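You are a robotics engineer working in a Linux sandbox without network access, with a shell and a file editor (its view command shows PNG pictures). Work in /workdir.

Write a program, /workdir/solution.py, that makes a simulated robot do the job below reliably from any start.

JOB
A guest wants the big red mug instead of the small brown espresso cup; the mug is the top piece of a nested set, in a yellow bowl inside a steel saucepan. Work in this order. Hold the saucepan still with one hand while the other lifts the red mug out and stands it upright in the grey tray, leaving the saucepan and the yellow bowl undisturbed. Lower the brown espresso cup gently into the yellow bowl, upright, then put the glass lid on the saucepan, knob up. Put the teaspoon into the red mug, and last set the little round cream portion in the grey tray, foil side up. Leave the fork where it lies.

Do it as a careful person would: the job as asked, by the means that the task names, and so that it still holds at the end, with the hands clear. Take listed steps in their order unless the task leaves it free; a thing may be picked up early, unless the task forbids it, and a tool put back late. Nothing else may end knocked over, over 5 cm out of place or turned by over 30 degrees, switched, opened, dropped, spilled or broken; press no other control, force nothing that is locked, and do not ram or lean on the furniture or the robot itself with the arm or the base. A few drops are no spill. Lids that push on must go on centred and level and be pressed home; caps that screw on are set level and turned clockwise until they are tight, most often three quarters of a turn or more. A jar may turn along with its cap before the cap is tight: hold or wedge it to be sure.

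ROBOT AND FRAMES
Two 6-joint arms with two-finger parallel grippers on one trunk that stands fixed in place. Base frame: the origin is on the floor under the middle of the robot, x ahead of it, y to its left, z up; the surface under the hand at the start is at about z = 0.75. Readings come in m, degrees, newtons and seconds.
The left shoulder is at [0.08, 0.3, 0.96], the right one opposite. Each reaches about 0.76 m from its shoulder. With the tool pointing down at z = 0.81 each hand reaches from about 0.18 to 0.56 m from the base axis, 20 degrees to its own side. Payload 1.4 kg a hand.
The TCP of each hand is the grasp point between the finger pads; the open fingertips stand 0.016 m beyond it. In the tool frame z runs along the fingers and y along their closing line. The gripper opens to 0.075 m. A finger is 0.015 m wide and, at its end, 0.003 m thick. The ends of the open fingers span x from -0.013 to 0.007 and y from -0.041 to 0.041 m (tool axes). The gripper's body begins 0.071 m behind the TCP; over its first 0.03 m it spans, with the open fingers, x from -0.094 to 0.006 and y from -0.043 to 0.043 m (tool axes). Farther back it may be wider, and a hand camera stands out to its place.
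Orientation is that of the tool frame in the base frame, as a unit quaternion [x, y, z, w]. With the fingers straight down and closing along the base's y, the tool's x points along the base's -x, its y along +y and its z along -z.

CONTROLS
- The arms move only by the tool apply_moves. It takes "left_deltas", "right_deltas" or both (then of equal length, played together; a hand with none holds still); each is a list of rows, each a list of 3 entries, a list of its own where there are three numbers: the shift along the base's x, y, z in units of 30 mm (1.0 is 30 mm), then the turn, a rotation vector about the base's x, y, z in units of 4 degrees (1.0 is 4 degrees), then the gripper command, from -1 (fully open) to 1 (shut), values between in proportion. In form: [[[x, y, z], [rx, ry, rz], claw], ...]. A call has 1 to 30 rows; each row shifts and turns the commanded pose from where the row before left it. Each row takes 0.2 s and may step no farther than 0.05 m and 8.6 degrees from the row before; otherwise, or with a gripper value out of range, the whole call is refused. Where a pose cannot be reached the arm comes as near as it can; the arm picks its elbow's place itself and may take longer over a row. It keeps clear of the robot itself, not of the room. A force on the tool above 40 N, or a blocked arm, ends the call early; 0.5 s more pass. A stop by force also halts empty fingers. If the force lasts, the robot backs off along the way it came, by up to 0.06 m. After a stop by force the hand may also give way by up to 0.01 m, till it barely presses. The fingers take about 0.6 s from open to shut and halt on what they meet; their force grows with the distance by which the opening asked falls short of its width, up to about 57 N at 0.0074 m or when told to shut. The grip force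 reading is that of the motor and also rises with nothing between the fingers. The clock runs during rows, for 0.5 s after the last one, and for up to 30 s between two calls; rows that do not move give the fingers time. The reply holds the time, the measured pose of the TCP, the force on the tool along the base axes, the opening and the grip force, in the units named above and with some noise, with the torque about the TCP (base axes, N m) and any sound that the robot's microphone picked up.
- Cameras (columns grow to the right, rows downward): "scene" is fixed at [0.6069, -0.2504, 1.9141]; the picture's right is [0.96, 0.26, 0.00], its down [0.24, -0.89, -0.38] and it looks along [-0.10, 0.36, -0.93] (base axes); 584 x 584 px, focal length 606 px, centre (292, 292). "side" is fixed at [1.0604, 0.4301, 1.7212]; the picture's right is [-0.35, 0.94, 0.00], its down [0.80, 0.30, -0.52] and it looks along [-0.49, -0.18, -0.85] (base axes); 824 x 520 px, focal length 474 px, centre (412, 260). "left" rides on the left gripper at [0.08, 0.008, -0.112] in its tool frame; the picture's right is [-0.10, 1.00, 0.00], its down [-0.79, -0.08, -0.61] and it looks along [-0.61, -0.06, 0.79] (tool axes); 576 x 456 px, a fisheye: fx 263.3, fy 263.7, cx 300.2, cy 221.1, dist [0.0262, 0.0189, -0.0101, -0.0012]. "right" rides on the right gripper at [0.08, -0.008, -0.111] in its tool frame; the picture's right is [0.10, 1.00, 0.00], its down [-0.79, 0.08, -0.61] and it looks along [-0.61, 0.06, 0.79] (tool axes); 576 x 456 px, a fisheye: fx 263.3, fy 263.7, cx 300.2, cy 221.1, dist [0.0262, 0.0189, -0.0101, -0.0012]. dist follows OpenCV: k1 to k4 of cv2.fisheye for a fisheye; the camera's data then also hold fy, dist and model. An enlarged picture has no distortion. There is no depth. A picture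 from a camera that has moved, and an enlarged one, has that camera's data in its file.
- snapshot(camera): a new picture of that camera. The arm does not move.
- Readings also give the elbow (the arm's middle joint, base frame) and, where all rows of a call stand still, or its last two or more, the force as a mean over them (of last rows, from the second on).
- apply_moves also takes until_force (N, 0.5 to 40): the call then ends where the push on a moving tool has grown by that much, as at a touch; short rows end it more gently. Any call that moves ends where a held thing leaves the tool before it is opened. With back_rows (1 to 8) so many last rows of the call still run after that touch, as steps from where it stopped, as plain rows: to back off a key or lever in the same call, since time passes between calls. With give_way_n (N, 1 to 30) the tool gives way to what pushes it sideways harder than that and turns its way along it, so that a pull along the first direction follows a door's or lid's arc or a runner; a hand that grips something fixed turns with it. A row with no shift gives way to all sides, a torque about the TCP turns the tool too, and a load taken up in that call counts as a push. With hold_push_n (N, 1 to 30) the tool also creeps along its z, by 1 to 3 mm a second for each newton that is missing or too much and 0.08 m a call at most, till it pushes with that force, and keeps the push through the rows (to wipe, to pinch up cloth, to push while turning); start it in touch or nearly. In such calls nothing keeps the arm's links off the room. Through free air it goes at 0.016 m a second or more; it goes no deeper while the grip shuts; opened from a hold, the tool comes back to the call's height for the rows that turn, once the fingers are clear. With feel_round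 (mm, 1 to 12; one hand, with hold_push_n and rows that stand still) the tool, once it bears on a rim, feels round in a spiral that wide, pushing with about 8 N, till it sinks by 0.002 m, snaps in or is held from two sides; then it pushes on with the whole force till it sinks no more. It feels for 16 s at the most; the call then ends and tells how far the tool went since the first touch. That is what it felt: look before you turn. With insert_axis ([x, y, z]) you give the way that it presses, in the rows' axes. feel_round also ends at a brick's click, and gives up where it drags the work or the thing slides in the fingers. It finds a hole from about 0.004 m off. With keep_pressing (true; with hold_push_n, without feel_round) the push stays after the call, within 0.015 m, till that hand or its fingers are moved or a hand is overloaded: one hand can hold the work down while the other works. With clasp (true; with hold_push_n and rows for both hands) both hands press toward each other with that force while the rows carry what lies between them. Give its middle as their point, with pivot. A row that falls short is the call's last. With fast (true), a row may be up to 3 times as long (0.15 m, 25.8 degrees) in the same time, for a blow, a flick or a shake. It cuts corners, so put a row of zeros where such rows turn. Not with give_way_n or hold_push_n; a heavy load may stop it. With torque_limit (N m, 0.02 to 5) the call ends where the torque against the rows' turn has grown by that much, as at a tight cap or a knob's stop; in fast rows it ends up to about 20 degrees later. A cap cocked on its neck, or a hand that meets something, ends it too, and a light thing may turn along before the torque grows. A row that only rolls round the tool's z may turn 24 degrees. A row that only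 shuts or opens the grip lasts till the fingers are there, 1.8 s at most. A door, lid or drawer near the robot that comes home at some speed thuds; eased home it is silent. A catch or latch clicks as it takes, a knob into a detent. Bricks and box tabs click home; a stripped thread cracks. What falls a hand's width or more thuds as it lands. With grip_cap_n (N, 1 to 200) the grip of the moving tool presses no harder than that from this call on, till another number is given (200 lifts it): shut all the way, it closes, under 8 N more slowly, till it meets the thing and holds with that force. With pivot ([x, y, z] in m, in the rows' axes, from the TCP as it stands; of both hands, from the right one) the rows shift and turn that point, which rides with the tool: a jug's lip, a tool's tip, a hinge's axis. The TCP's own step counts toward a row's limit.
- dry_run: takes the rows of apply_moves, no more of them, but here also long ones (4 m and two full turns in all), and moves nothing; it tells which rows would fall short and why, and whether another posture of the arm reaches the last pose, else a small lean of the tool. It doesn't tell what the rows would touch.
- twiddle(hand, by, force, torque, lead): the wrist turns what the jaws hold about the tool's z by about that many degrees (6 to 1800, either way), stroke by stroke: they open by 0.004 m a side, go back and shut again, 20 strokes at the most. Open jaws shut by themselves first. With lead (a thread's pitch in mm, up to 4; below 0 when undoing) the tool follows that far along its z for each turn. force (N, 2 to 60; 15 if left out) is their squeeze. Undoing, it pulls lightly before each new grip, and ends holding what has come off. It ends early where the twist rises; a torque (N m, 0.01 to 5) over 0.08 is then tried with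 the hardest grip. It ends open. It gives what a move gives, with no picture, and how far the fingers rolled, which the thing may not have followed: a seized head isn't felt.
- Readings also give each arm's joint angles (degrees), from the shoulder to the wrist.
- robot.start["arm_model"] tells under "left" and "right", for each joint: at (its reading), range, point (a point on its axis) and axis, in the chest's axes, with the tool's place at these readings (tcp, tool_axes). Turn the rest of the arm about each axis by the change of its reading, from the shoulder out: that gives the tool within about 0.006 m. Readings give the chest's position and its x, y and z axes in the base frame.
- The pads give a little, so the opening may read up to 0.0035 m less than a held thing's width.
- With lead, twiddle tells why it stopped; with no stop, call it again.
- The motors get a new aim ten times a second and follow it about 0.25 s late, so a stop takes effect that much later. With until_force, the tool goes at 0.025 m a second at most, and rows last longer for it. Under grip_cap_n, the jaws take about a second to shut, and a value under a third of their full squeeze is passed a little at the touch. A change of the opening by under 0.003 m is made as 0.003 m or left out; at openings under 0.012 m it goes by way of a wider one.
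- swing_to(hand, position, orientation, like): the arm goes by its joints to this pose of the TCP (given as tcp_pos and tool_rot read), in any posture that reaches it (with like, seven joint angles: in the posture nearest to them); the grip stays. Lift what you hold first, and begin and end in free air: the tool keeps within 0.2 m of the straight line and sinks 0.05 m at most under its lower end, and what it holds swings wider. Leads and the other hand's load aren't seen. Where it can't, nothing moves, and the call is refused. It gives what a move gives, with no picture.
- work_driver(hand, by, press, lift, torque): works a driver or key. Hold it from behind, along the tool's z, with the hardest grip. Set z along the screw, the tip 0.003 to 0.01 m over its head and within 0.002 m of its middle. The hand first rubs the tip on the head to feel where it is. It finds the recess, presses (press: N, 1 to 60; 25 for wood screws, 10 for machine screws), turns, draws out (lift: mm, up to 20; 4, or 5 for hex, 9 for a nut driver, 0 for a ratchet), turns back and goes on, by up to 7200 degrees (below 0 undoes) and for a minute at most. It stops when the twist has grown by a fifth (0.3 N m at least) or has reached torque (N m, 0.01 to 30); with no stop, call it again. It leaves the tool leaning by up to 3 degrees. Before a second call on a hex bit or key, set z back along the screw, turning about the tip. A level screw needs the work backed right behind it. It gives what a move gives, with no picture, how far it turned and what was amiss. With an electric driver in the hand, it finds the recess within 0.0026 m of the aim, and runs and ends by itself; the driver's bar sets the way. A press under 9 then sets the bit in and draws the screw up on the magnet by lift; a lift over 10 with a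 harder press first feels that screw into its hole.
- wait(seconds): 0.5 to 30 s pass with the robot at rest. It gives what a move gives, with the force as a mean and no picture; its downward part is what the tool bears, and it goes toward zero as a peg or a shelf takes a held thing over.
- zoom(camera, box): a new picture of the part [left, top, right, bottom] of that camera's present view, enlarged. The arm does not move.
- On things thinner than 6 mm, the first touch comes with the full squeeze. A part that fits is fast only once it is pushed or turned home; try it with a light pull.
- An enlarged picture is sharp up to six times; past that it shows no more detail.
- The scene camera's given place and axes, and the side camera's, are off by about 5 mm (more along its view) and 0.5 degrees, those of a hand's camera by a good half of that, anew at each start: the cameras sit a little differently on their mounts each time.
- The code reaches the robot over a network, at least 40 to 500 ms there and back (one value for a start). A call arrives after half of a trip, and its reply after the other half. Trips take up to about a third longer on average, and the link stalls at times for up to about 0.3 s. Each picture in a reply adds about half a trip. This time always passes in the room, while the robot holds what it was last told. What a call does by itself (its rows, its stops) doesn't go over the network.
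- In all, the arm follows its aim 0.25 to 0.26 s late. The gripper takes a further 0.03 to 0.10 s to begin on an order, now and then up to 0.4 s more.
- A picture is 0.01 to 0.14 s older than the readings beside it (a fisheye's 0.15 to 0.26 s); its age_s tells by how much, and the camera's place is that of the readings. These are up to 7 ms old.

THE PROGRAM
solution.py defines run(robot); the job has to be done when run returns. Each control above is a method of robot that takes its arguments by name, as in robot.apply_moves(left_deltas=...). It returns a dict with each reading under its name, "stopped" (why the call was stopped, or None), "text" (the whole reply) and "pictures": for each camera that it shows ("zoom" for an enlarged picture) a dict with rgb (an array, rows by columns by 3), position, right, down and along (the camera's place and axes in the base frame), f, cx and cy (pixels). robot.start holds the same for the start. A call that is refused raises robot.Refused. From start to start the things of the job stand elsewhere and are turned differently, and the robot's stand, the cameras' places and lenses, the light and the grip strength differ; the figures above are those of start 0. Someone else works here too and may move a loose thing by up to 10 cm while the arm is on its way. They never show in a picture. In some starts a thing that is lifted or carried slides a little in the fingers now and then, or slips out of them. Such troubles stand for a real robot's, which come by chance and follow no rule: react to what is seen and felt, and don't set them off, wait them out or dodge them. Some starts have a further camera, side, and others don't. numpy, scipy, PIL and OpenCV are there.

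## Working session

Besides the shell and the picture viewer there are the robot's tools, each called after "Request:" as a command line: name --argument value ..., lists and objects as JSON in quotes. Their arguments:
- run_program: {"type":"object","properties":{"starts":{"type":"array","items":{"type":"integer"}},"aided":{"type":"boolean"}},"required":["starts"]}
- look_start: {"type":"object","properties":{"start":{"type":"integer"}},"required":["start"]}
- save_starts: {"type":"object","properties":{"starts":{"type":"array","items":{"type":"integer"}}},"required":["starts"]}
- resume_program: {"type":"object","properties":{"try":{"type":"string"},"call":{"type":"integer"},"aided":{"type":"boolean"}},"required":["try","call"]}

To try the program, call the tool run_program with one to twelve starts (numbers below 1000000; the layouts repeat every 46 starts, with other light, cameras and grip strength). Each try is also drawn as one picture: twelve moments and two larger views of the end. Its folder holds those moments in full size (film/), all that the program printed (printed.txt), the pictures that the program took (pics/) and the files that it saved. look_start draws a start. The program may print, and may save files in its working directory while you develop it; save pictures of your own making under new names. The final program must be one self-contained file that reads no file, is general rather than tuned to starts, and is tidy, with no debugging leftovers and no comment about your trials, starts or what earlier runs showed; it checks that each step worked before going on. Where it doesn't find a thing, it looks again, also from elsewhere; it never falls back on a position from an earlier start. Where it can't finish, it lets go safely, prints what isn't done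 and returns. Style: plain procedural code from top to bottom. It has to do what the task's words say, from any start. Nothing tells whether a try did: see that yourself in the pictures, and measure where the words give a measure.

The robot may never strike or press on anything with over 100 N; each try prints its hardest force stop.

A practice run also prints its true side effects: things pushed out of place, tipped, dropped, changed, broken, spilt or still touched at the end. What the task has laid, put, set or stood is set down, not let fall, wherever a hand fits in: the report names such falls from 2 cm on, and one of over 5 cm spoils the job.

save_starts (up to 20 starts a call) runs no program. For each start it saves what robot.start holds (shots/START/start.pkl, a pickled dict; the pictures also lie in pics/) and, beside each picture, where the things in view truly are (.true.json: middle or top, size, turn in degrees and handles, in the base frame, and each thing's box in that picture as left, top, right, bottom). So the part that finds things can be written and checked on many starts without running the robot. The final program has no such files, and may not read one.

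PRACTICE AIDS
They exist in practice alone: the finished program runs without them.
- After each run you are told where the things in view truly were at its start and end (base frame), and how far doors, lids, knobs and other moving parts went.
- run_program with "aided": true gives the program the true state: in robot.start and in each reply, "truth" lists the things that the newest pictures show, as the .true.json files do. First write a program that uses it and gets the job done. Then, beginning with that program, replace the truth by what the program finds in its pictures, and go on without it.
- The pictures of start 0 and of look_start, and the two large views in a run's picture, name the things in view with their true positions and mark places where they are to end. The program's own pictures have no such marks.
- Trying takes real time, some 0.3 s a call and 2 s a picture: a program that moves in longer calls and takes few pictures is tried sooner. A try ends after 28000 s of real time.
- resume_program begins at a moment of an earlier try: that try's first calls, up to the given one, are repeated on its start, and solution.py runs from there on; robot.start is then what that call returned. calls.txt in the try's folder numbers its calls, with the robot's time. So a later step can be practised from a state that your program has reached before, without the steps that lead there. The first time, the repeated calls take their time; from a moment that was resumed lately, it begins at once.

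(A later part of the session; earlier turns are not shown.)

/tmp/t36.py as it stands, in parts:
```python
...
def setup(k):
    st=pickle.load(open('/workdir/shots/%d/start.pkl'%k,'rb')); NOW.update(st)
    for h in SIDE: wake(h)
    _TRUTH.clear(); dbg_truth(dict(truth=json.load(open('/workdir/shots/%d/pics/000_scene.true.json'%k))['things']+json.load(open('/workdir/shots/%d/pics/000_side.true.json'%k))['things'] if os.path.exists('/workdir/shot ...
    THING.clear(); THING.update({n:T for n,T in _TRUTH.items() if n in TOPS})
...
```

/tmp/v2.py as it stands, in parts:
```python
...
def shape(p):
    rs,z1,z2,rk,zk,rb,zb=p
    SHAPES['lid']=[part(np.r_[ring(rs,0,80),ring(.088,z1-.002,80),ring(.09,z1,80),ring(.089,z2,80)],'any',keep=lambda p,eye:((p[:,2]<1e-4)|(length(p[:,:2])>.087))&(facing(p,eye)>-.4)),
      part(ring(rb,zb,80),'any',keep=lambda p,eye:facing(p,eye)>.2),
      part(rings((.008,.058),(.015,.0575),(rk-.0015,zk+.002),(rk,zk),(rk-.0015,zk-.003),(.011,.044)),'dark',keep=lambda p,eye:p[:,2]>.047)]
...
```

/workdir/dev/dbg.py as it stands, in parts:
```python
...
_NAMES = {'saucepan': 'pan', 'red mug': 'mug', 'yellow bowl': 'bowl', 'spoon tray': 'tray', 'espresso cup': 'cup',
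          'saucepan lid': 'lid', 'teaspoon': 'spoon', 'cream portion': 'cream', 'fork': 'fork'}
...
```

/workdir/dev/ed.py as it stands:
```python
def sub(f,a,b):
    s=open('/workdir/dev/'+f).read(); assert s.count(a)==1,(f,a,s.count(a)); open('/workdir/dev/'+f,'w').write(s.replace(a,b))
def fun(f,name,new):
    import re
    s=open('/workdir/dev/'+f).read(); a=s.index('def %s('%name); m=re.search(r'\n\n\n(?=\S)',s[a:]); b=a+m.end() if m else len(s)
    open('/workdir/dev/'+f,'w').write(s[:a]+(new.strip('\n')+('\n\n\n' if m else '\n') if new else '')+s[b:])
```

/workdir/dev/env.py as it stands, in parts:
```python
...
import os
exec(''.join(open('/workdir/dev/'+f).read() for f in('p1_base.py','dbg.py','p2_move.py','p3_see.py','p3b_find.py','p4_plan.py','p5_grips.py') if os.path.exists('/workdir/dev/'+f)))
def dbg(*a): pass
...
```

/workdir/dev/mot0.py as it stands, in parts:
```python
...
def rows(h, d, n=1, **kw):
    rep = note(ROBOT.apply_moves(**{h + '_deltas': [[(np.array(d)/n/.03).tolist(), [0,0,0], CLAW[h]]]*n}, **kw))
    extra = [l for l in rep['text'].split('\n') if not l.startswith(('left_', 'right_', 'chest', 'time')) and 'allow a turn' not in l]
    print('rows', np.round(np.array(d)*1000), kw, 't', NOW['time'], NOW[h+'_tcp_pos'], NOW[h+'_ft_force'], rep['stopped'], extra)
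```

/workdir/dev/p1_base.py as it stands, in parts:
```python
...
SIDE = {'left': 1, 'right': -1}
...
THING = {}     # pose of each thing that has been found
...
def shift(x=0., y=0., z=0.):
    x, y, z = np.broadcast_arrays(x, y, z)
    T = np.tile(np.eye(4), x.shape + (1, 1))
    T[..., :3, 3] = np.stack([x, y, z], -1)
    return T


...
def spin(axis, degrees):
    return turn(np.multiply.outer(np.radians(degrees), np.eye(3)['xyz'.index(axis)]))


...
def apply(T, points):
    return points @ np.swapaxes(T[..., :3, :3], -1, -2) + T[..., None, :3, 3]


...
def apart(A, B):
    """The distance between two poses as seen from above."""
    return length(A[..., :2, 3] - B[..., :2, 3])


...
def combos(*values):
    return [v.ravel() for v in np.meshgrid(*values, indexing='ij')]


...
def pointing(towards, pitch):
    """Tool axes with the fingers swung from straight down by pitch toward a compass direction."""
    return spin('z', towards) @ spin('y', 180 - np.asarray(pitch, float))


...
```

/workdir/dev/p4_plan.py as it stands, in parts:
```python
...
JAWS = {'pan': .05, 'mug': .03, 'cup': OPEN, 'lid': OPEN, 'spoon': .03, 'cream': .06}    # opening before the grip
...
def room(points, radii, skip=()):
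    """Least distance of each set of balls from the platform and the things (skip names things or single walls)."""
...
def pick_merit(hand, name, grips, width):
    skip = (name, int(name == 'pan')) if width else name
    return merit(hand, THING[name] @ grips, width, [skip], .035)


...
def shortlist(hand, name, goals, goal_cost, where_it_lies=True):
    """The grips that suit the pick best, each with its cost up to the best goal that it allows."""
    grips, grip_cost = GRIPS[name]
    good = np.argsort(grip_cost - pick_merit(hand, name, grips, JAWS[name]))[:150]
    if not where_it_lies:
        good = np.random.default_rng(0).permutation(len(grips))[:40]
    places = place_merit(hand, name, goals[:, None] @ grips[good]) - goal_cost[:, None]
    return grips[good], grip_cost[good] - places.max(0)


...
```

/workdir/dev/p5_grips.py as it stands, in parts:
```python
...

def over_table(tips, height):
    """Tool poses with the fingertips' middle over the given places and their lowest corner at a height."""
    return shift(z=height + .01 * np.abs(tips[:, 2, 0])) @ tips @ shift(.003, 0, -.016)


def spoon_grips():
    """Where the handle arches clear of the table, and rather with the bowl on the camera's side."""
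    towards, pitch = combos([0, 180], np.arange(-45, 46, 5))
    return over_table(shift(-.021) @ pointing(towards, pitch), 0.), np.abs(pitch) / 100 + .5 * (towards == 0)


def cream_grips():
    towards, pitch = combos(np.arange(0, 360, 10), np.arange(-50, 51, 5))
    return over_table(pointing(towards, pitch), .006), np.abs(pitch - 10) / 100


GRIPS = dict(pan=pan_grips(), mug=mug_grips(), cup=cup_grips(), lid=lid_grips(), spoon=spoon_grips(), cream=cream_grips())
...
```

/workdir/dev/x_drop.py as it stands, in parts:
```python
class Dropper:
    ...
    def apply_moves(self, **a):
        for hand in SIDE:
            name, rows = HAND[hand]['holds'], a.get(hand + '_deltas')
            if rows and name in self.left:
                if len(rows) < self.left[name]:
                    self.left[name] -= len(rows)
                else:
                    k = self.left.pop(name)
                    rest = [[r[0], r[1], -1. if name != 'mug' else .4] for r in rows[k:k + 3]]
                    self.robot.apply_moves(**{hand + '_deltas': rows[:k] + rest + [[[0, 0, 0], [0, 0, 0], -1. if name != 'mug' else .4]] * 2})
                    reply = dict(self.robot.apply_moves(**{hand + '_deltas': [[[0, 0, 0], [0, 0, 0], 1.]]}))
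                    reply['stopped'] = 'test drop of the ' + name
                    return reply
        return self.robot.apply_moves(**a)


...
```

Request:
run_program --starts '[3000,3013]' --aided true

```text
start 3000: the program ran to its end; ended at 583 s after 276 calls; force stops 0; side effects: none; picture: runs/036_start3000/film.png
truly, at the start (base frame, m): saucepan middle [0.467, 0.13, 0.799], turned 180.0 degrees; red mug middle [0.526, 0.13, 0.823], turned -180.0 degrees; spoon tray middle [0.431, -0.281, 0.764], turned 89.0 degrees; yellow bowl middle [0.544, 0.13, 0.785], turned -180.0 degrees; espresso cup middle [0.337, 0.435, 0.78], turned 173.0 degrees; saucepan lid middle [0.666, 0.362, 0.779], turned 30.0 degrees; teaspoon middle [0.447, 0.357, 0.755], turned -117.0 degrees; cream portion middle [0.268, -0.059, 0.759], turned 90.0 degrees; fork middle [0.75, -0.15, 0.756], turned -180.0 degrees
truly, at the end (base frame, m): saucepan middle [0.466, 0.13, 0.799], turned 180.0 degrees; red mug middle [0.429, -0.248, 0.802], turned 139.0 degrees; spoon tray middle [0.431, -0.281, 0.764], turned 89.0 degrees; yellow bowl middle [0.545, 0.134, 0.785], turned -174.0 degrees; espresso cup middle [0.53, 0.146, 0.795], turned 141.0 degrees; saucepan lid middle [0.551, 0.13, 0.866], turned 10.0 degrees; teaspoon middle [0.454, -0.279, 0.821], turned 131.0 degrees; cream portion middle [0.366, -0.339, 0.763], turned -15.0 degrees

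start 3013: the program ran to its end; ended at 602 s after 300 calls; force stops 0; side effects: none; picture: runs/036_start3013/film.png
truly, at the start (base frame, m): saucepan middle [0.467, 0.13, 0.799], turned 180.0 degrees; red mug middle [0.526, 0.13, 0.823], turned -180.0 degrees; spoon tray middle [0.466, -0.259, 0.764], turned 177.0 degrees; yellow bowl middle [0.544, 0.13, 0.785], turned -180.0 degrees; espresso cup middle [0.533, 0.347, 0.78], turned -160.0 degrees; saucepan lid middle [0.804, 0.329, 0.779], turned 95.0 degrees; teaspoon middle [0.356, 0.303, 0.755], turned -59.0 degrees; cream portion middle [0.289, -0.031, 0.759], turned -161.0 degrees; fork middle [0.75, -0.15, 0.756], turned -180.0 degrees
truly, at the end (base frame, m): saucepan middle [0.467, 0.13, 0.799], turned 180.0 degrees; red mug middle [0.476, -0.228, 0.802], turned 134.0 degrees; spoon tray middle [0.466, -0.259, 0.764], turned 177.0 degrees; yellow bowl middle [0.552, 0.134, 0.785], turned 162.0 degrees; espresso cup middle [0.546, 0.157, 0.794], turned 134.0 degrees; saucepan lid middle [0.552, 0.13, 0.865], turned 74.0 degrees; teaspoon middle [0.498, -0.262, 0.82], turned 128.0 degrees; cream portion middle [0.405, -0.323, 0.763], turned 89.0 degrees
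```

```bash
cd /workdir; python3 - <<'E'
import glob,cv2,numpy as np,os
def sheet(fs,out,cols=6,w=240):
    ims=[]
    for f in fs:
        im=cv2.imread(f); im=cv2.resize(im,(w,int(w*.8))) if im.shape[0]!=im.shape[1] else cv2.resize(im[58:526],(w,int(w*.8)))
        cv2.putText(im,os.path.basename(f)[:-4],(3,14),0,.45,(255,0,0),1); ims.append(im)
    while len(ims)%cols: ims.append(0*ims[0])
    cv2.imwrite(out,np.vstack([np.hstack(ims[i:i+cols]) for i in range(0,len(ims),cols)]))
fs=sorted(glob.glob('runs/035_start3000/pics/*right.png'))[1:]
print([os.path.basename(f)[:3] for f in fs]); sheet(fs[:18],'/tmp/a.jpg')
fs=sorted(glob.glob('runs/035_start3013/pics/*left.png'))[1:]
print([os.path.basename(f)[:3] for f in fs]); sheet(fs[12:36],'/tmp/b.jpg')
E
grep -h "left the tool" runs/02[4-9]*/printed.txt runs/03*/printed.txt | sed 's/: the held.*//' | sort | uniq -c | sort -k6n
```

```text
['047', '053', '058', '087', '094', '098', '125', '131', '134', '162', '166', '168', '177', '182', '185']
['027', '032', '036', '038', '107', '113', '117', '121', '129', '133', '135', '138', '165', '171', '177', '181', '203', '208', '210', '212', '234', '239', '245', '248', '270', '273', '277', '280', '288', '292', '295', '320', '324', '326', '337', '347', '353', '357', '359']
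      1 Trouble: stopped in row 1 (right hand)
      2 Trouble: stopped in row 4 (left hand)
      2 Trouble: stopped in row 5 (left hand)
      2 Trouble: stopped in row 6 (right hand)
      3 Trouble: stopped in row 6 (left hand)
      2 Trouble: stopped in row 7 (left hand)
      3 Trouble: stopped in row 7 (right hand)
      1 Trouble: stopped in row 8 (left hand)
      3 Trouble: stopped in row 8 (right hand)
      2 Trouble: stopped in row 9 (left hand)
      3 Trouble: stopped in row 9 (right hand)
      1 Trouble: stopped in row 13 (right hand)
      1 Trouble: stopped in row 14 (left hand)
      1 Trouble: stopped in row 17 (left hand)
      1 Trouble: stopped in row 28 (left hand)
```

View /tmp/a.jpg

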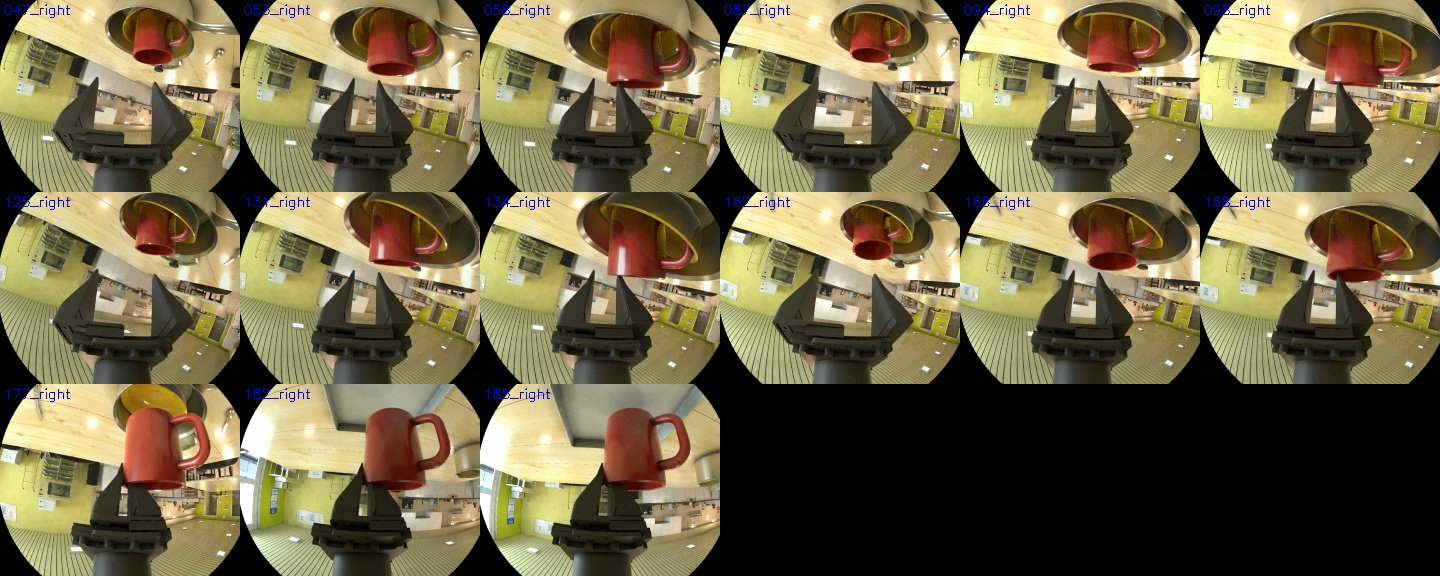

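View /tmp/b.jpg

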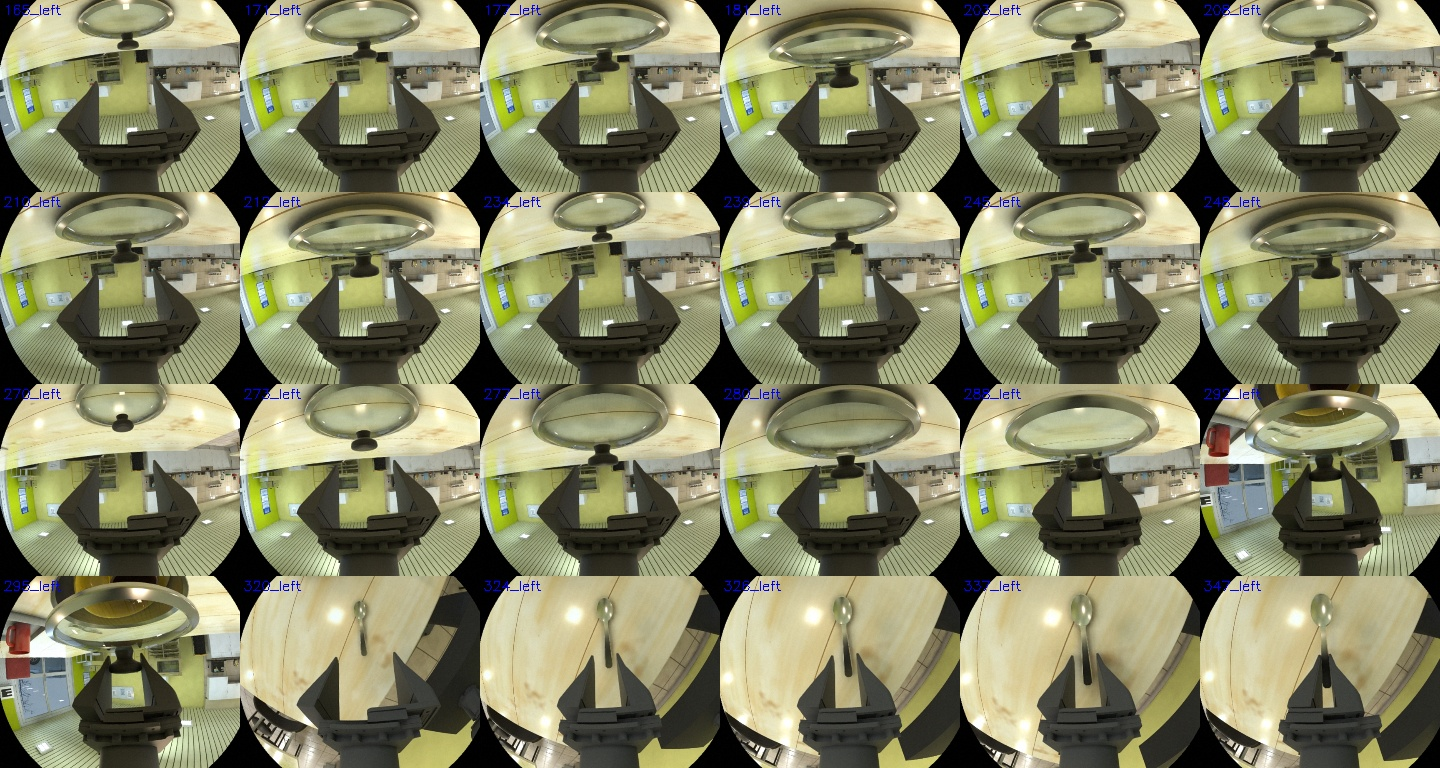

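```bash
cd /workdir; rm -rf dev_old7; cp -r dev dev_old7; cat > /tmp/t37.py <<'E'
import sys
src=open('/tmp/t36.py').read().split("if __name__")[0]; exec(src)
setup(10)
THING['mug']=shift(.44,-.26,.753)@spin('z',150); THING['lid']=THING['pan']@shift(z=.087); THING['cup']=THING['pan']@shift(z=.017)
rng=np.random.default_rng(0); res=[]
g,c=GRIPS['spoon']
cases=[shift(.389,.073,.75)@spin('z',-24)]
while len(cases)<300:
    T=shift(rng.uniform(.3,.52),rng.uniform(-.12,.3),.75)@spin('z',rng.uniform(0,360))
    THING['spoon']=T
    if room(apply(T,np.c_[np.linspace(-.06,.06,7),np.zeros(7),np.zeros(7)]),.008,['spoon',('pan',1)])>0 and apart(T,THING['pan'])>.09: cases.append(T)
for T in cases:
    THING['spoon']=T
    v=[pick_merit(h,'spoon',g,.03) for h in SIDE]
    res.append((max(x.max() for x in v),max((x-c).max() for x in v)))
res=np.array(res); print(len(g),'grips; case 3000',res[0],'feasible',(res[:,0]>-5).mean(),'merit>.3',(res[:,0]>.3).mean())
E
python3 /tmp/t37.py; python3 - <<'E'
exec(open('/workdir/dev/ed.py').read())
fun('p5_grips.py','over_table','''
def over_table(tips, height, width=0.):
    """Tool poses with the fingertips' middle over the given places and their lowest corner at a height."""
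    return shift(z=height + np.abs(tips[:, 2, :2]) @ [.01, width / 2]) @ tips @ shift(.003, 0, -.016)
''')
fun('p5_grips.py','spoon_grips','''
def spoon_grips():
    """Where the handle arches clear of the table, rather with the bowl on the camera's side.

    Next to an obstacle, other places on the handle will do, and so will leaning aside.
    """
    towards, pitch, along, aside = combos([0, 180], np.arange(-45, 46, 5), [-.021, -.036, -.005, .011], [0, -12, 12, -24, 24])
    grips = over_table(shift(along) @ spin('x', aside) @ pointing(towards, pitch), 0., JAWS['spoon'])
    makeshift = 10 * np.abs(along + .021) + np.abs(aside) / 60
    return grips, np.abs(pitch) / 100 + .5 * (towards == 0) + makeshift + (makeshift > 0)
''')
sub('p4_plan.py',"""JAWS[name]))[:150]
    if not where_it_lies:
        good = np.random.default_rng(0).permutation(len(grips))[:40]""","""JAWS[name]))[:min(150, 100000 // len(goals))]
    if not where_it_lies:
        good = np.random.default_rng(0).permutation(np.flatnonzero(grip_cost < 1))[:40]""")
E
python3 /tmp/t37.py
```

```text
38 grips; case 3000 [-9. -9.] feasible 0.84 merit>.3 0.7966666666666666
760 grips; case 3000 [ 0.905 -1.083] feasible 0.9666666666666667 merit>.3 0.9566666666666667
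```

```bash
cd /workdir; (cat dev/x_drop.py; echo; echo "DROPS = dict(spoon=(36,50)); KEEP=['mug','lid','spoon']") > dev/x_dropspoon.py; python3 dev/build.py p3_see.py p3b_find.py p4_plan.py p5_grips.py p6_job.py x_dropspoon.py
```

```text
1598 lines
```

Request:
run_program --starts '[10,56,148,2,19,12,22,28,14,18]' --aided true

```text
start 10: the program ran to its end; ended at 586 s after 325 calls; force stops 0; side effects: none; picture: runs/037_start10/film.png
truly, at the start (base frame, m): saucepan middle [0.467, 0.13, 0.799], turned 180.0 degrees; red mug middle [0.526, 0.13, 0.823], turned -180.0 degrees; spoon tray middle [0.431, -0.281, 0.764], turned 89.0 degrees; yellow bowl middle [0.544, 0.13, 0.785], turned -180.0 degrees; espresso cup middle [0.337, 0.435, 0.78], turned 173.0 degrees; saucepan lid middle [0.666, 0.362, 0.779], turned 30.0 degrees; teaspoon middle [0.447, 0.357, 0.755], turned -117.0 degrees; cream portion middle [0.268, -0.059, 0.759], turned 90.0 degrees; fork middle [0.75, -0.15, 0.756], turned -180.0 degrees
truly, at the end (base frame, m): saucepan middle [0.467, 0.13, 0.799], turned 180.0 degrees; red mug middle [0.422, -0.251, 0.802], turned 147.0 degrees; spoon tray middle [0.431, -0.281, 0.764], turned 89.0 degrees; yellow bowl middle [0.545, 0.133, 0.785], turned -175.0 degrees; espresso cup middle [0.337, 0.435, 0.78], turned 173.0 degrees; saucepan lid middle [0.551, 0.13, 0.866], turned 1.0 degrees; teaspoon middle [0.453, -0.256, 0.819], turned -171.0 degrees; cream portion middle [0.268, -0.059, 0.759], turned 90.0 degrees
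Trouble: the left hand does not see the lid where it was
Trouble: test drop of the spoon

start 56: the program crashed; ended at 283 s after 154 calls; force stops 0; side effects: teaspoon is still touched; picture: runs/037_start56/film.png
truly, at the start (base frame, m): saucepan middle [0.467, 0.13, 0.799], turned 180.0 degrees; red mug middle [0.526, 0.13, 0.823], turned -180.0 degrees; spoon tray middle [0.431, -0.281, 0.764], turned 89.0 degrees; yellow bowl middle [0.544, 0.13, 0.785], turned -180.0 degrees; espresso cup middle [0.337, 0.435, 0.78], turned 173.0 degrees; saucepan lid middle [0.666, 0.362, 0.779], turned 30.0 degrees; teaspoon middle [0.447, 0.357, 0.755], turned -117.0 degrees; cream portion middle [0.268, -0.059, 0.759], turned 90.0 degrees; fork middle [0.75, -0.15, 0.756], turned -180.0 degrees
truly, at the end (base frame, m): saucepan middle [0.466, 0.131, 0.799], turned 180.0 degrees; red mug middle [0.427, -0.25, 0.802], turned 141.0 degrees; spoon tray middle [0.431, -0.281, 0.764], turned 89.0 degrees; yellow bowl middle [0.544, 0.133, 0.785], turned -175.0 degrees; espresso cup middle [0.337, 0.435, 0.78], turned 173.0 degrees; saucepan lid middle [0.551, 0.13, 0.866], turned 10.0 degrees; teaspoon middle [0.49, 0.452, 0.756], turned -101.0 degrees; cream portion middle [0.268, -0.059, 0.759], turned 90.0 degrees; black chair middle [0.61, 0.709, 0.376], turned 0.0 degrees
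Trouble: the rows must be a list of 1 to 30 entries
Traceback (most recent call last):
  File "solution.py", line 1596, in run
    _run(Dropper(robot))
    ~~~~^^^^^^^^^^^^^^^^
  File "solution.py", line 1561, in run
    attempt(recover, hand)
    ~~~~~~~^^^^^^^^^^^^^^^
  File "solution.py", line 1524, in attempt
    action(*arguments)
    ~~~~~~^^^^^^^^^^^^
  File "solution.py", line 1517, in recover
    drive(hand, line(tool(hand), backed(tool(hand), .02, .04), .008), free=False)
    ~~~~~^^^^^^^^^^^^^^^^^^^^^^^^^^^^^^^^^^^^^^^^^^^^^^^^^^^^^^^^^^^^^^^^^^^^^^^^
  File "solution.py", line 323, in drive
    reply = call('apply_moves', **{hand + '_deltas': rows[first:first + 30]}, **options)
  File "solution.py", line 251, in call
    dbg_call(control, arguments, reply)  # DBG
    ~~~~~~~~^^^^^^^^^^^^^^^^^^^^^^^^^^^
  File "solution.py", line 181, in dbg_call
    dbg_truth(reply)
    ~~~~~~~~~^^^^^^^
  File "solution.py", line 173, in dbg_truth
    n = _NAMES[t['name']]
        ~~~~~~^^^^^^^^^^^
KeyError: 'black chair'

start 148: the program ran to its end; ended at 634 s after 331 calls; force stops 0; side effects: none; picture: runs/037_start148/film.png
truly, at the start (base frame, m): saucepan middle [0.467, 0.13, 0.799], turned 180.0 degrees; red mug middle [0.526, 0.13, 0.823], turned -180.0 degrees; spoon tray middle [0.431, -0.281, 0.764], turned 89.0 degrees; yellow bowl middle [0.544, 0.13, 0.785], turned -180.0 degrees; espresso cup middle [0.337, 0.435, 0.78], turned 173.0 degrees; saucepan lid middle [0.666, 0.362, 0.779], turned 30.0 degrees; teaspoon middle [0.447, 0.357, 0.755], turned -117.0 degrees; cream portion middle [0.268, -0.059, 0.759], turned 90.0 degrees; fork middle [0.75, -0.15, 0.756], turned -180.0 degrees
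truly, at the end (base frame, m): saucepan middle [0.467, 0.129, 0.799], turned -179.0 degrees; red mug middle [0.428, -0.266, 0.802], turned 139.0 degrees; spoon tray middle [0.436, -0.291, 0.764], turned 88.0 degrees; yellow bowl middle [0.544, 0.129, 0.784], turned 137.0 degrees; espresso cup middle [0.337, 0.435, 0.78], turned 173.0 degrees; saucepan lid middle [0.551, 0.129, 0.865], turned 5.0 degrees; teaspoon middle [0.457, -0.28, 0.817], turned 178.0 degrees; cream portion middle [0.268, -0.059, 0.759], turned 90.0 degrees
Trouble: test drop of the spoon
Trouble: the left hand does not get where it is sent
Trouble: stopped in row 1 (left hand): the held thing left the tool; the commanded pose is now the measured one

start 2: the program ran to its end; ended at 558 s after 259 calls; force stops 0; side effects: none; picture: runs/037_start2/film.png
truly, at the start (base frame, m): saucepan middle [0.517, 0.13, 0.799], turned 180.0 degrees; red mug middle [0.576, 0.13, 0.823], turned -180.0 degrees; spoon tray middle [0.514, -0.22, 0.764], turned -5.0 degrees; yellow bowl middle [0.594, 0.13, 0.785], turned -180.0 degrees; espresso cup middle [0.448, 0.441, 0.78], turned -1.0 degrees; saucepan lid middle [0.661, 0.394, 0.779], turned 97.0 degrees; teaspoon middle [0.312, 0.439, 0.755], turned 139.0 degrees; cream portion middle [0.343, -0.058, 0.759], turned 58.0 degrees; fork middle [0.8, -0.15, 0.756], turned -180.0 degrees
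truly, at the end (base frame, m): saucepan middle [0.517, 0.13, 0.799], turned 180.0 degrees; red mug middle [0.525, -0.188, 0.802], turned 146.0 degrees; spoon tray middle [0.514, -0.22, 0.764], turned -5.0 degrees; yellow bowl middle [0.595, 0.133, 0.785], turned -173.0 degrees; espresso cup middle [0.448, 0.441, 0.78], turned -1.0 degrees; saucepan lid middle [0.601, 0.13, 0.866], turned 66.0 degrees; teaspoon middle [0.555, -0.214, 0.821], turned 117.0 degrees; cream portion middle [0.343, -0.058, 0.759], turned 58.0 degrees
Trouble: test drop of the spoon
Trouble: the left hand does not get where it is sent

start 19: the program ran to its end; ended at 375 s after 227 calls; force stops 0; side effects: none; picture: runs/037_start19/film.png
truly, at the start (base frame, m): saucepan middle [0.467, 0.18, 0.799], turned 180.0 degrees; red mug middle [0.526, 0.18, 0.823], turned -180.0 degrees; spoon tray middle [0.41, -0.235, 0.764], turned 107.0 degrees; yellow bowl middle [0.544, 0.18, 0.785], turned -180.0 degrees; espresso cup middle [0.462, 0.354, 0.78], turned 0.0 degrees; saucepan lid middle [0.68, 0.422, 0.779], turned -62.0 degrees; teaspoon middle [0.294, 0.465, 0.755], turned 21.0 degrees; cream portion middle [0.248, 0.092, 0.759], turned 27.0 degrees; fork middle [0.75, -0.1, 0.756], turned -180.0 degrees
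truly, at the end (base frame, m): saucepan middle [0.467, 0.181, 0.799], turned 179.0 degrees; red mug middle [0.405, -0.211, 0.802], turned 142.0 degrees; spoon tray middle [0.41, -0.235, 0.764], turned 107.0 degrees; yellow bowl middle [0.547, 0.184, 0.785], turned 165.0 degrees; espresso cup middle [0.462, 0.354, 0.78], turned 0.0 degrees; saucepan lid middle [0.551, 0.179, 0.866], turned -84.0 degrees; teaspoon middle [0.421, -0.248, 0.82], turned 137.0 degrees; cream portion middle [0.248, 0.092, 0.759], turned 27.0 degrees
Trouble: test drop of the spoon

start 12: the program ran to its end; ended at 430 s after 249 calls; force stops 0; side effects: none; picture: runs/037_start12/film.png
truly, at the start (base frame, m): saucepan middle [0.417, 0.18, 0.799], turned 180.0 degrees; red mug middle [0.476, 0.18, 0.823], turned -180.0 degrees; spoon tray middle [0.445, -0.169, 0.764], turned 84.0 degrees; yellow bowl middle [0.494, 0.18, 0.785], turned -180.0 degrees; espresso cup middle [0.485, 0.408, 0.78], turned -79.0 degrees; saucepan lid middle [0.675, 0.42, 0.779], turned -65.0 degrees; teaspoon middle [0.233, 0.465, 0.755], turned -14.0 degrees; cream portion middle [0.366, 0.023, 0.759], turned -2.0 degrees; fork middle [0.7, -0.1, 0.756], turned -180.0 degrees
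truly, at the end (base frame, m): saucepan middle [0.417, 0.181, 0.799], turned 179.0 degrees; red mug middle [0.439, -0.138, 0.802], turned 140.0 degrees; spoon tray middle [0.445, -0.169, 0.764], turned 84.0 degrees; yellow bowl middle [0.495, 0.184, 0.785], turned -177.0 degrees; espresso cup middle [0.485, 0.408, 0.78], turned -79.0 degrees; saucepan lid middle [0.501, 0.18, 0.866], turned -92.0 degrees; teaspoon middle [0.466, -0.159, 0.816], turned 143.0 degrees; cream portion middle [0.366, 0.023, 0.759], turned -2.0 degrees
Trouble: the rows must be a list of 1 to 30 entries
Trouble: stopped in row 7 (left hand): the held thing left the tool; the commanded pose is now the measured one

start 22: the program ran to its end; ended at 446 s after 228 calls; force stops 0; side effects: none; picture: runs/037_start22/film.png
truly, at the start (base frame, m): saucepan middle [0.467, 0.13, 0.799], turned 180.0 degrees; red mug middle [0.526, 0.13, 0.823], turned -180.0 degrees; spoon tray middle [0.459, -0.259, 0.764], turned -20.0 degrees; yellow bowl middle [0.544, 0.13, 0.785], turned -180.0 degrees; espresso cup middle [0.4, 0.385, 0.78], turned 30.0 degrees; saucepan lid middle [0.605, 0.365, 0.779], turned 4.0 degrees; teaspoon middle [0.245, 0.345, 0.755], turned -69.0 degrees; cream portion middle [0.298, 0.0, 0.759], turned -16.0 degrees; fork middle [0.75, -0.15, 0.756], turned -180.0 degrees
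truly, at the end (base frame, m): saucepan middle [0.467, 0.131, 0.799], turned 180.0 degrees; red mug middle [0.475, -0.224, 0.802], turned 134.0 degrees; spoon tray middle [0.459, -0.259, 0.764], turned -20.0 degrees; yellow bowl middle [0.547, 0.135, 0.785], turned -172.0 degrees; espresso cup middle [0.4, 0.385, 0.78], turned 30.0 degrees; saucepan lid middle [0.552, 0.13, 0.866], turned -27.0 degrees; teaspoon middle [0.506, -0.248, 0.819], turned 141.0 degrees; cream portion middle [0.298, 0.0, 0.759], turned -16.0 degrees
Trouble: test drop of the spoon

start 28: the program ran to its end; ended at 670 s after 426 calls; force stops 1, the hardest at 58 N; side effects: none; picture: runs/037_start28/film.png
truly, at the start (base frame, m): saucepan middle [0.467, 0.13, 0.799], turned 180.0 degrees; red mug middle [0.526, 0.13, 0.823], turned -180.0 degrees; spoon tray middle [0.558, -0.303, 0.764], turned 3.0 degrees; yellow bowl middle [0.544, 0.13, 0.785], turned -180.0 degrees; espresso cup middle [0.563, 0.331, 0.78], turned 108.0 degrees; saucepan lid middle [0.725, 0.338, 0.779], turned -93.0 degrees; teaspoon middle [0.274, 0.346, 0.755], turned -73.0 degrees; cream portion middle [0.256, 0.109, 0.759], turned -20.0 degrees; fork middle [0.75, -0.15, 0.756], turned -180.0 degrees
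truly, at the end (base frame, m): saucepan middle [0.466, 0.131, 0.799], turned 179.0 degrees; red mug middle [0.545, -0.293, 0.802], turned 118.0 degrees; spoon tray middle [0.558, -0.303, 0.764], turned 3.0 degrees; yellow bowl middle [0.545, 0.134, 0.785], turned -179.0 degrees; espresso cup middle [0.563, 0.331, 0.78], turned 108.0 degrees; saucepan lid middle [0.551, 0.13, 0.866], turned -102.0 degrees; teaspoon middle [0.558, -0.312, 0.814], turned 166.0 degrees; cream portion middle [0.256, 0.109, 0.759], turned -20.0 degrees
Trouble: test drop of the spoon
Trouble: the spoon is not between the fingers

start 14: the program ran to its end; ended at 1740 s after 891 calls; force stops 0; side effects: none; picture: runs/037_start14/film.png
truly, at the start (base frame, m): saucepan middle [0.467, 0.13, 0.799], turned 180.0 degrees; red mug middle [0.526, 0.13, 0.823], turned -180.0 degrees; spoon tray middle [0.473, -0.266, 0.764], turned -78.0 degrees; yellow bowl middle [0.544, 0.13, 0.785], turned -180.0 degrees; espresso cup middle [0.564, 0.435, 0.78], turned -176.0 degrees; saucepan lid middle [0.767, 0.275, 0.779], turned -19.0 degrees; teaspoon middle [0.292, 0.303, 0.755], turned -71.0 degrees; cream portion middle [0.334, -0.067, 0.759], turned -31.0 degrees; fork middle [0.75, -0.15, 0.756], turned -180.0 degrees
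truly, at the end (base frame, m): saucepan middle [0.467, 0.13, 0.799], turned 180.0 degrees; red mug middle [0.46, -0.236, 0.802], turned 150.0 degrees; spoon tray middle [0.473, -0.266, 0.764], turned -78.0 degrees; yellow bowl middle [0.546, 0.134, 0.785], turned -176.0 degrees; espresso cup middle [0.564, 0.435, 0.78], turned -176.0 degrees; saucepan lid middle [0.551, 0.129, 0.866], turned -38.0 degrees; teaspoon middle [0.426, 0.067, 0.755], turned -102.0 degrees; cream portion middle [0.334, -0.067, 0.759], turned -31.0 degrees
Trouble: test drop of the spoon
Trouble: the left hand does not see the spoon where it was
Trouble: the left hand does not see the spoon where it was
Trouble: the left hand does not see the spoon where it was
Trouble: the spoon is nowhere to be seen
Trouble: not all that the step needs has been found
Trouble: the left hand does not see the spoon where it was
Trouble: the spoon is nowhere to be seen
Trouble: not all that the step needs has been found
Trouble: the spoon is nowhere to be seen
Trouble: not all that the step needs has been found
Trouble: the spoon is nowhere to be seen
Not done: put the teaspoon into the mug

start 18: the program ran to its end; ended at 383 s after 204 calls; force stops 0; side effects: none; picture: runs/037_start18/film.png
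truly, at the start (base frame, m): saucepan middle [0.517, 0.18, 0.799], turned 180.0 degrees; red mug middle [0.576, 0.18, 0.823], turned -180.0 degrees; spoon tray middle [0.536, -0.125, 0.764], turned 160.0 degrees; yellow bowl middle [0.594, 0.18, 0.785], turned -180.0 degrees; espresso cup middle [0.545, 0.436, 0.78], turned -124.0 degrees; saucepan lid middle [0.74, 0.412, 0.779], turned 158.0 degrees; teaspoon middle [0.314, 0.499, 0.755], turned -55.0 degrees; cream portion middle [0.316, -0.06, 0.759], turned 144.0 degrees; fork middle [0.8, -0.1, 0.756], turned -180.0 degrees
truly, at the end (base frame, m): saucepan middle [0.517, 0.181, 0.799], turned 180.0 degrees; red mug middle [0.556, -0.101, 0.802], turned 166.0 degrees; spoon tray middle [0.536, -0.125, 0.764], turned 160.0 degrees; yellow bowl middle [0.596, 0.18, 0.785], turned 172.0 degrees; espresso cup middle [0.545, 0.436, 0.78], turned -124.0 degrees; saucepan lid middle [0.6, 0.181, 0.865], turned 132.0 degrees; teaspoon middle [0.588, -0.113, 0.816], turned 149.0 degrees; cream portion middle [0.316, -0.06, 0.759], turned 144.0 degrees
Trouble: the rows must be a list of 1 to 30 entries
Trouble: the left hand does not get where it is sent
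```

```bash
cd /workdir; cp banked_035.py solution.py; python3 - <<'E'
exec(open('/workdir/dev/ed.py').read())
sub('dbg.py',"        n = _NAMES[t['name']]\n","        n = _NAMES.get(t['name'], 'other')\n")
sub('x_drop.py',"""self.robot.apply_moves(**{hand + '_deltas': rows[:k] + rest + [[[0, 0, 0], [0, 0, 0], -1. if name != 'mug' else .4]] * 2})""","""self.robot.apply_moves(**{hand + '_deltas': (rows[:k] + rest + [[[0, 0, 0], [0, 0, 0], -1. if name != 'mug' else .4]] * 2)[:30]})
                    self.robot.apply_moves(**{hand + '_deltas': [[[0, 0, 0], [0, 0, 0], -1. if name != 'mug' else .4]]})""")
E
f(){ sed -n '/TROUBLE test drop\|1 to 30/,$p' runs/037_start$1/dbg.txt | grep -v 'LOOK S \(pan\|mug\|tray\|lid\|cup\|cream\)\|jaws\|mount\|travel\| drive ' | cut -c1-$3 | head -$2; }; for s in 148 28; do echo "== $s"; grep truth runs/037_start$s/dbg.txt | head -3 | cut -c1-150; f $s 44 170; done
```

```text
== 148
[86 169s] truth  | mug [ 0.438 -0.269  0.754] y140 t0
[125 235s] truth  | lid [0.552 0.131 0.84 ] y6 t2
[138 252s] truth  | lid [0.551 0.129 0.836] y5 t0
[171 310s] TROUBLE test drop of the spoon
[184 327s] LOOK S spoon doubt 0.008 q 0.13 [ -20.7  -95.1 -173.3] [18.3 20.6  1.1] offset [ -78. -147.   -1.] #59
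[186 327s] LOOK S spoon doubt 0.008 q 0.34 [0.4 3.3 0. ] [-0.  -0.  -1.1] offset [-317.  548.   -1.] #60
[187 327s] LOOK S spoon doubt 0.008 q 0.23 [0.1 1.  0. ] [ 0.  -0.   3.2] offset [-204.  306.   -1.] #61
[189 327s] LOOK S spoon doubt 0.008 q 0.84 [-0.2  0.5  0. ] [0.1 0.  0.4] offset [  8. -17.  -1.] #62
[189 327s] truth  | spoon [ 0.435 -0.047  0.75 ] y76 t0
[189 327s] ===== spoon
[190 327s] choose spoon [('left', np.float64(0.01)), ('right', np.float64(0.18))]
[190 327s] choose spoon [('left', np.float64(2.54)), ('right', np.float64(2.51))]
[190 327s] grip left spoon value 2.54 [-43.  69.  32.  70.  17.  60.]
[199 384s] LOOK l spoon doubt 0.014 q 0.92 [ -3.2 -13.9  -0.1] [-5.3 -0.2 -1.6] offset [0. 0. 0.] #63
[200 387s] grip left spoon value 2.64 [-44.  67.  36.  67.  17.  61.]
[205 393s] LOOK l spoon doubt 0.004 q 0.92 [-5.1 -1.   1.5] [-0.3 -0.3  0.2] offset [3. 2. 2.] #64
[209 399s] LOOK l spoon doubt 0.004 q 0.89 [-1.2 -1.7  3.6] [ 0.1 -0.2 -0.3] offset [9. 3. 0.] #65
[216 406s] touched early -12.9 [-9.9, 8.6, 1.6]
[218 408s] LOOK l spoon doubt 0.008 q 0.79 [-1.2  1.  -0.2] [-0.1 -0.  -0. ] offset [10.  4. -6.] #66
[224 414s] touched early -1.4 [4.9, -5.6, 4.0]
[228 420s] HOLD l spoon doubt 0.004 q 0.89 [ 5.3 -2.7 -3.9] [-0.1 -0.3  1.6] offset [11.  3. -6.] #67
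[228 420s] put spoon value -0.07 [ 0.447 -0.302  0.826] [-54.  68.  58. -32.  15.   3.]
[230 424s] HOLD l spoon doubt 0.004 q 0.86 [1.5 3.1 1.4] [ 1.2 -0.   1. ] offset [11.  3. -6.] #68
[230 424s] LOOK l mug doubt 0.014 q 0.88 [-5.5 -0.8  7.6] [-1.2  0.6 -0. ] offset [11.  3. -6.] #69
[233 432s] HOLD l spoon doubt 0.004 q 0.39 [ 1.4 -0.6  0.2] [-0.9  1.3  0.5] offset [ 14.  -0. -13.] #70
[233 432s] HOLD l spoon doubt 0.010 q 0.47 [-1.1 -0.  11.1] [19.2  1.1 19.6] offset [ 14.  -0. -13.] #71
[236 436s] tilts spoon true 71 believed 70
[238 441s] TROUBLE the left hand does not get where it is sent
[250 463s] truth  | mug [ 0.443 -0.279  0.754] y139 t0 | tray [ 0.436 -0.291  0.75 ] y88 t0 | spoon [0.687 0.602 0.848] y-157 t74
[250 463s] ===== spoon
[251 463s] put spoon value 2.11 [ 0.37 -0.06  0.75] [-49.  54.  59.  50.  -3.  -7.]
[256 508s] HOLD l spoon doubt 0.004 q 0.76 [-0.3 -0.9 -0.8] [-6.1 -0.8  0.2] offset [0. 0. 0.] #77
[256 508s] tilts spoon true 7 believed 6
[259 515s] !! stopped in row 1 (left hand): the held thing left the tool; the commanded pose is now the measured one ['stopped in row 1 (left hand): the held thing left t
[259 515s] TROUBLE stopped in row 1 (left hand): the held thing left the tool; the commanded pose is now the measured one
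[273 537s] LOOK S spoon doubt 0.008 q 0.03 [ 1.5 -1.2 -3.4] [-0.   0.6 -0.4] offset [-29. -41.  -1.] #84
[275 537s] LOOK S spoon doubt 0.008 q 0.32 [0.7 2.9 0. ] [ 0.  -0.  -0.6] offset [-285.  523.   -1.] #85
[276 537s] LOOK S spoon doubt 0.008 q 0.23 [0.4 0.1 0. ] [ 0.  -0.   2.8] offset [-173.  281.   -1.] #86
[278 537s] LOOK S spoon doubt 0.008 q 0.76 [0.3 2.  0. ] [-0.  -0.  -1.7] offset [  9. -15.  -1.] #87
[278 537s] truth  | spoon [ 0.404 -0.022  0.75 ] y139 t0
[278 537s] ===== spoon
[279 537s] choose spoon [('left', np.float64(0.66)), ('right', np.float64(1.27))]
[279 537s] grip right spoon value 1.27 [ 24.  61.  51.  74. -14.  64.]
[283 564s] LOOK r spoon doubt 0.014 q 0.82 [-8.9 22.9  2.9] [-1.8  1.  -1.8] offset [0. 0. 0.] #88
[284 566s] grip right spoon value 1.26 [ 27.  62.  48.  77. -13.  69.]
[286 570s] LOOK r spoon doubt 0.004 q 0.74 [-1.4 -3.4 -3.4] [-0.1 -0.1  0.1] offset [  8. -26.  -4.] #89
[288 572s] LOOK r spoon doubt 0.004 q 0.74 [ 0.6 -2.3  0.6] [ 0.8  1.  -0.6] offset [ 10. -23.  -1.] #90
== 28
[88 166s] truth  | mug [ 0.554 -0.31   0.754] y118 t0 | bowl [0.545 0.134 0.754] y-179 t14
[122 225s] truth  | lid [0.551 0.13  0.837] y-102 t0
[234 402s] truth  | spoon [0.353 0.203 0.75 ] y161 t179
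[163 293s] TROUBLE test drop of the spoon
[176 308s] LOOK S spoon doubt 0.008 q 0.21 [ -10.8   53.6 -143. ] [-0.3  0.5  6.7] offset [-18.  -0.  -1.] #60
[178 308s] LOOK S spoon doubt 0.008 q 0.56 [ 0.5 -2.6  0. ] [-0.1 -0.1 -0.2] offset [-7. -4. -1.] #61
[179 308s] LOOK S spoon doubt 0.008 q 0.24 [0.1 1.  0. ] [-0.1 -0.   0.1] offset [-222.   94.   -1.] #62
[181 308s] LOOK S spoon doubt 0.008 q 0.45 [-1.1  3.3  0. ] [-0.  -0.   6.6] offset [-20. -30.  -1.] #63
[182 308s] LOOK S spoon doubt 0.008 q 0.40 [-6.5  4.6  0. ] [-0.2 -0.   4.6] offset [ 15. -32.  -1.] #64
[184 308s] LOOK S spoon doubt 0.008 q 0.31 [ 3.  -0.7  0. ] [-0.  -0.  -2.4] offset [ 102. -461.   -1.] #65
[185 308s] LOOK S spoon doubt 0.008 q 0.30 [1. 6. 0.] [-0.  -0.   0.1] offset [-129. -321.   -1.] #66
[187 308s] LOOK S spoon doubt 0.008 q 0.18 [-1.3  0.3  0. ] [-0.1  0.   2.4] offset [528.  77.  -1.] #67
[188 308s] LOOK S spoon doubt 0.008 q 0.18 [-0. -6.  0.] [-0.  -0.1  5.4] offset [389. 543.  -1.] #68
[190 308s] LOOK S spoon doubt 0.008 q 0.20 [-4.6 -2.8  0. ] [ 0.   0.  -5.3] offset [ 534. -193.   -1.] #69
[191 308s] LOOK S spoon doubt 0.008 q 0.21 [-4.5 -0.1  0. ] [ 0.   0.  -2.1] offset [ 524. -243.   -1.] #70
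[193 308s] LOOK S spoon doubt 0.008 q 0.36 [-0.2 -1.4  0. ] [-0.   0.   0.4] offset [ 303. -552.    2.] #71
[194 308s] LOOK S spoon doubt 0.008 q 0.40 [3.  0.4 0. ] [0.  0.1 3.9] offset [ 297. -454.    2.] #72
[195 308s] LOOK S spoon doubt 0.008 q 0.27 [-100.2  -78.  -143. ] [-0.4  0.6  2.5] offset [-107. -132.   -1.] #73
[197 308s] LOOK S spoon doubt 0.008 q 0.64 [2.4 0.5 0. ] [ 0.1  0.1 -0.4] offset [-6. -1. -1.] #74
[198 308s] LOOK S spoon doubt 0.008 q 0.24 [3.7 1.6 0. ] [-0.  -0.   1.6] offset [-138.  535.   -1.] #75
[200 308s] LOOK S spoon doubt 0.008 q 0.64 [1.3 0.5 0. ] [ 0.1  0.  -0.5] offset [-6. -2. -1.] #76
[201 308s] LOOK S spoon doubt 0.008 q 0.43 [2.3 3.  3. ] [ 0.1 -0.   1.9] offset [ 157. -399.    2.] #77
[203 308s] LOOK S spoon doubt 0.008 q 0.46 [3.3 4.3 0. ] [-0.3  0.3  1.1] offset [-159. -739.   -1.] #78
[204 308s] LOOK S spoon doubt 0.008 q 0.44 [ 2.2 -0.2  0. ] [ 0.1 -0.1 -1.2] offset [-148. -651.   -1.] #79
[206 308s] LOOK S spoon doubt 0.008 q 0.34 [ 0.5 -2.2  0. ] [0.1 0.  2.8] offset [181. 543.  -1.] #80
[207 308s] LOOK S spoon doubt 0.008 q 0.33 [-3.6  1.5  0. ] [ 0.  -0.1  1.3] offset [224. 550.  -1.] #81
[209 308s] LOOK S spoon doubt 0.008 q 0.64 [2.3 0.5 0. ] [ 0.1  0.  -0.6] offset [-6. -2. -1.] #82
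[210 308s] LOOK S spoon doubt 0.008 q 0.55 [-3.2 -6.6  0. ] [ 0.1  0.  -3.1] offset [ 380. -360.   -1.] #83
[212 308s] LOOK S spoon doubt 0.008 q 0.43 [1.8 2.  0. ] [ 0.1  0.  -0.1] offset [ 232. -401.    2.] #84
[213 308s] LOOK S spoon doubt 0.008 q 0.50 [ 1.6 -7.3  0. ] [ 0.1 -0.1 -2.5] offset [ 386. -359.   -1.] #85
[216 367s] LOOK L spoon doubt 0.008 q 0.85 [0.6 1.  0. ] [-1.3 -0.8  1.1] offset [-8. -4. -1.] #86
[217 367s] LOOK L spoon doubt 0.008 q 0.64 [-4.4  1.3  0. ] [ 0.7 -0.   1.1] offset [-158.  153.   -1.] #87
[218 367s] LOOK L spoon doubt 0.008 q 0.73 [0.7 1.5 0. ] [-1.9 -0.6 -0.5] offset [  16. -156.   -1.] #88
[221 374s] LOOK L spoon doubt 0.008 q 0.53 [ 0.2 -2.5  0. ] [-0.2 -1.4  0.5] offset [110. 544.  -1.] #89
[222 374s] LOOK L spoon doubt 0.008 q 0.50 [-22.4   1.    0. ] [-1.2  4.9 -3.9] offset [254. 541.  -1.] #90
[223 374s] LOOK L spoon doubt 0.008 q 0.62 [11.5 27.1  0. ] [-4.3  4.3  1.4] offset [353. 563.  -1.] #91
[226 382s] LOOK L spoon doubt 0.008 q 0.44 [-4.  -5.3  0. ] [-1.   0.4  4.4] offset [-132. -482.   -1.] #92
[227 382s] LOOK L spoon doubt 0.008 q 0.61 [-2.   4.2  0. ] [-0.6 -1.4  2.3] offset [ 300. -459.   -1.] #93
[228 382s] LOOK L spoon doubt 0.008 q 0.65 [1.6 0.9 0. ] [-3.4 -0.4  1.5] offset [-118. -707.   -1.] #94
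[232 391s] LOOK L spoon doubt 0.008 q 0.91 [-0.2  0.2  0. ] [-0.  -1.1  1.7] offset [-10.   6.  -1.] #95
[234 402s] truth  | spoon [0.353 0.203 0.75 ] y161 t179
[234 402s] ===== spoon
[235 402s] choose spoon [('left', np.float64(-8.53)), ('right', np.float64(-2.47))]
[235 402s] choose spoon [('left', np.float64(2.44)), ('right', np.float64(0.35))]
[235 402s] grip left spoon value 2.44 [-17.  16. 143. -19.   1.   1.]
[240 416s] LOOK l spoon doubt 0.014 q 0.83 [ 2.8 -3.  -4.4] [-2.1 -3.3 -0.5] offset [0. 0. 0.] #96
[241 418s] grip left spoon value 2.44 [-16.  19. 147. -30.   3.   2.]
```

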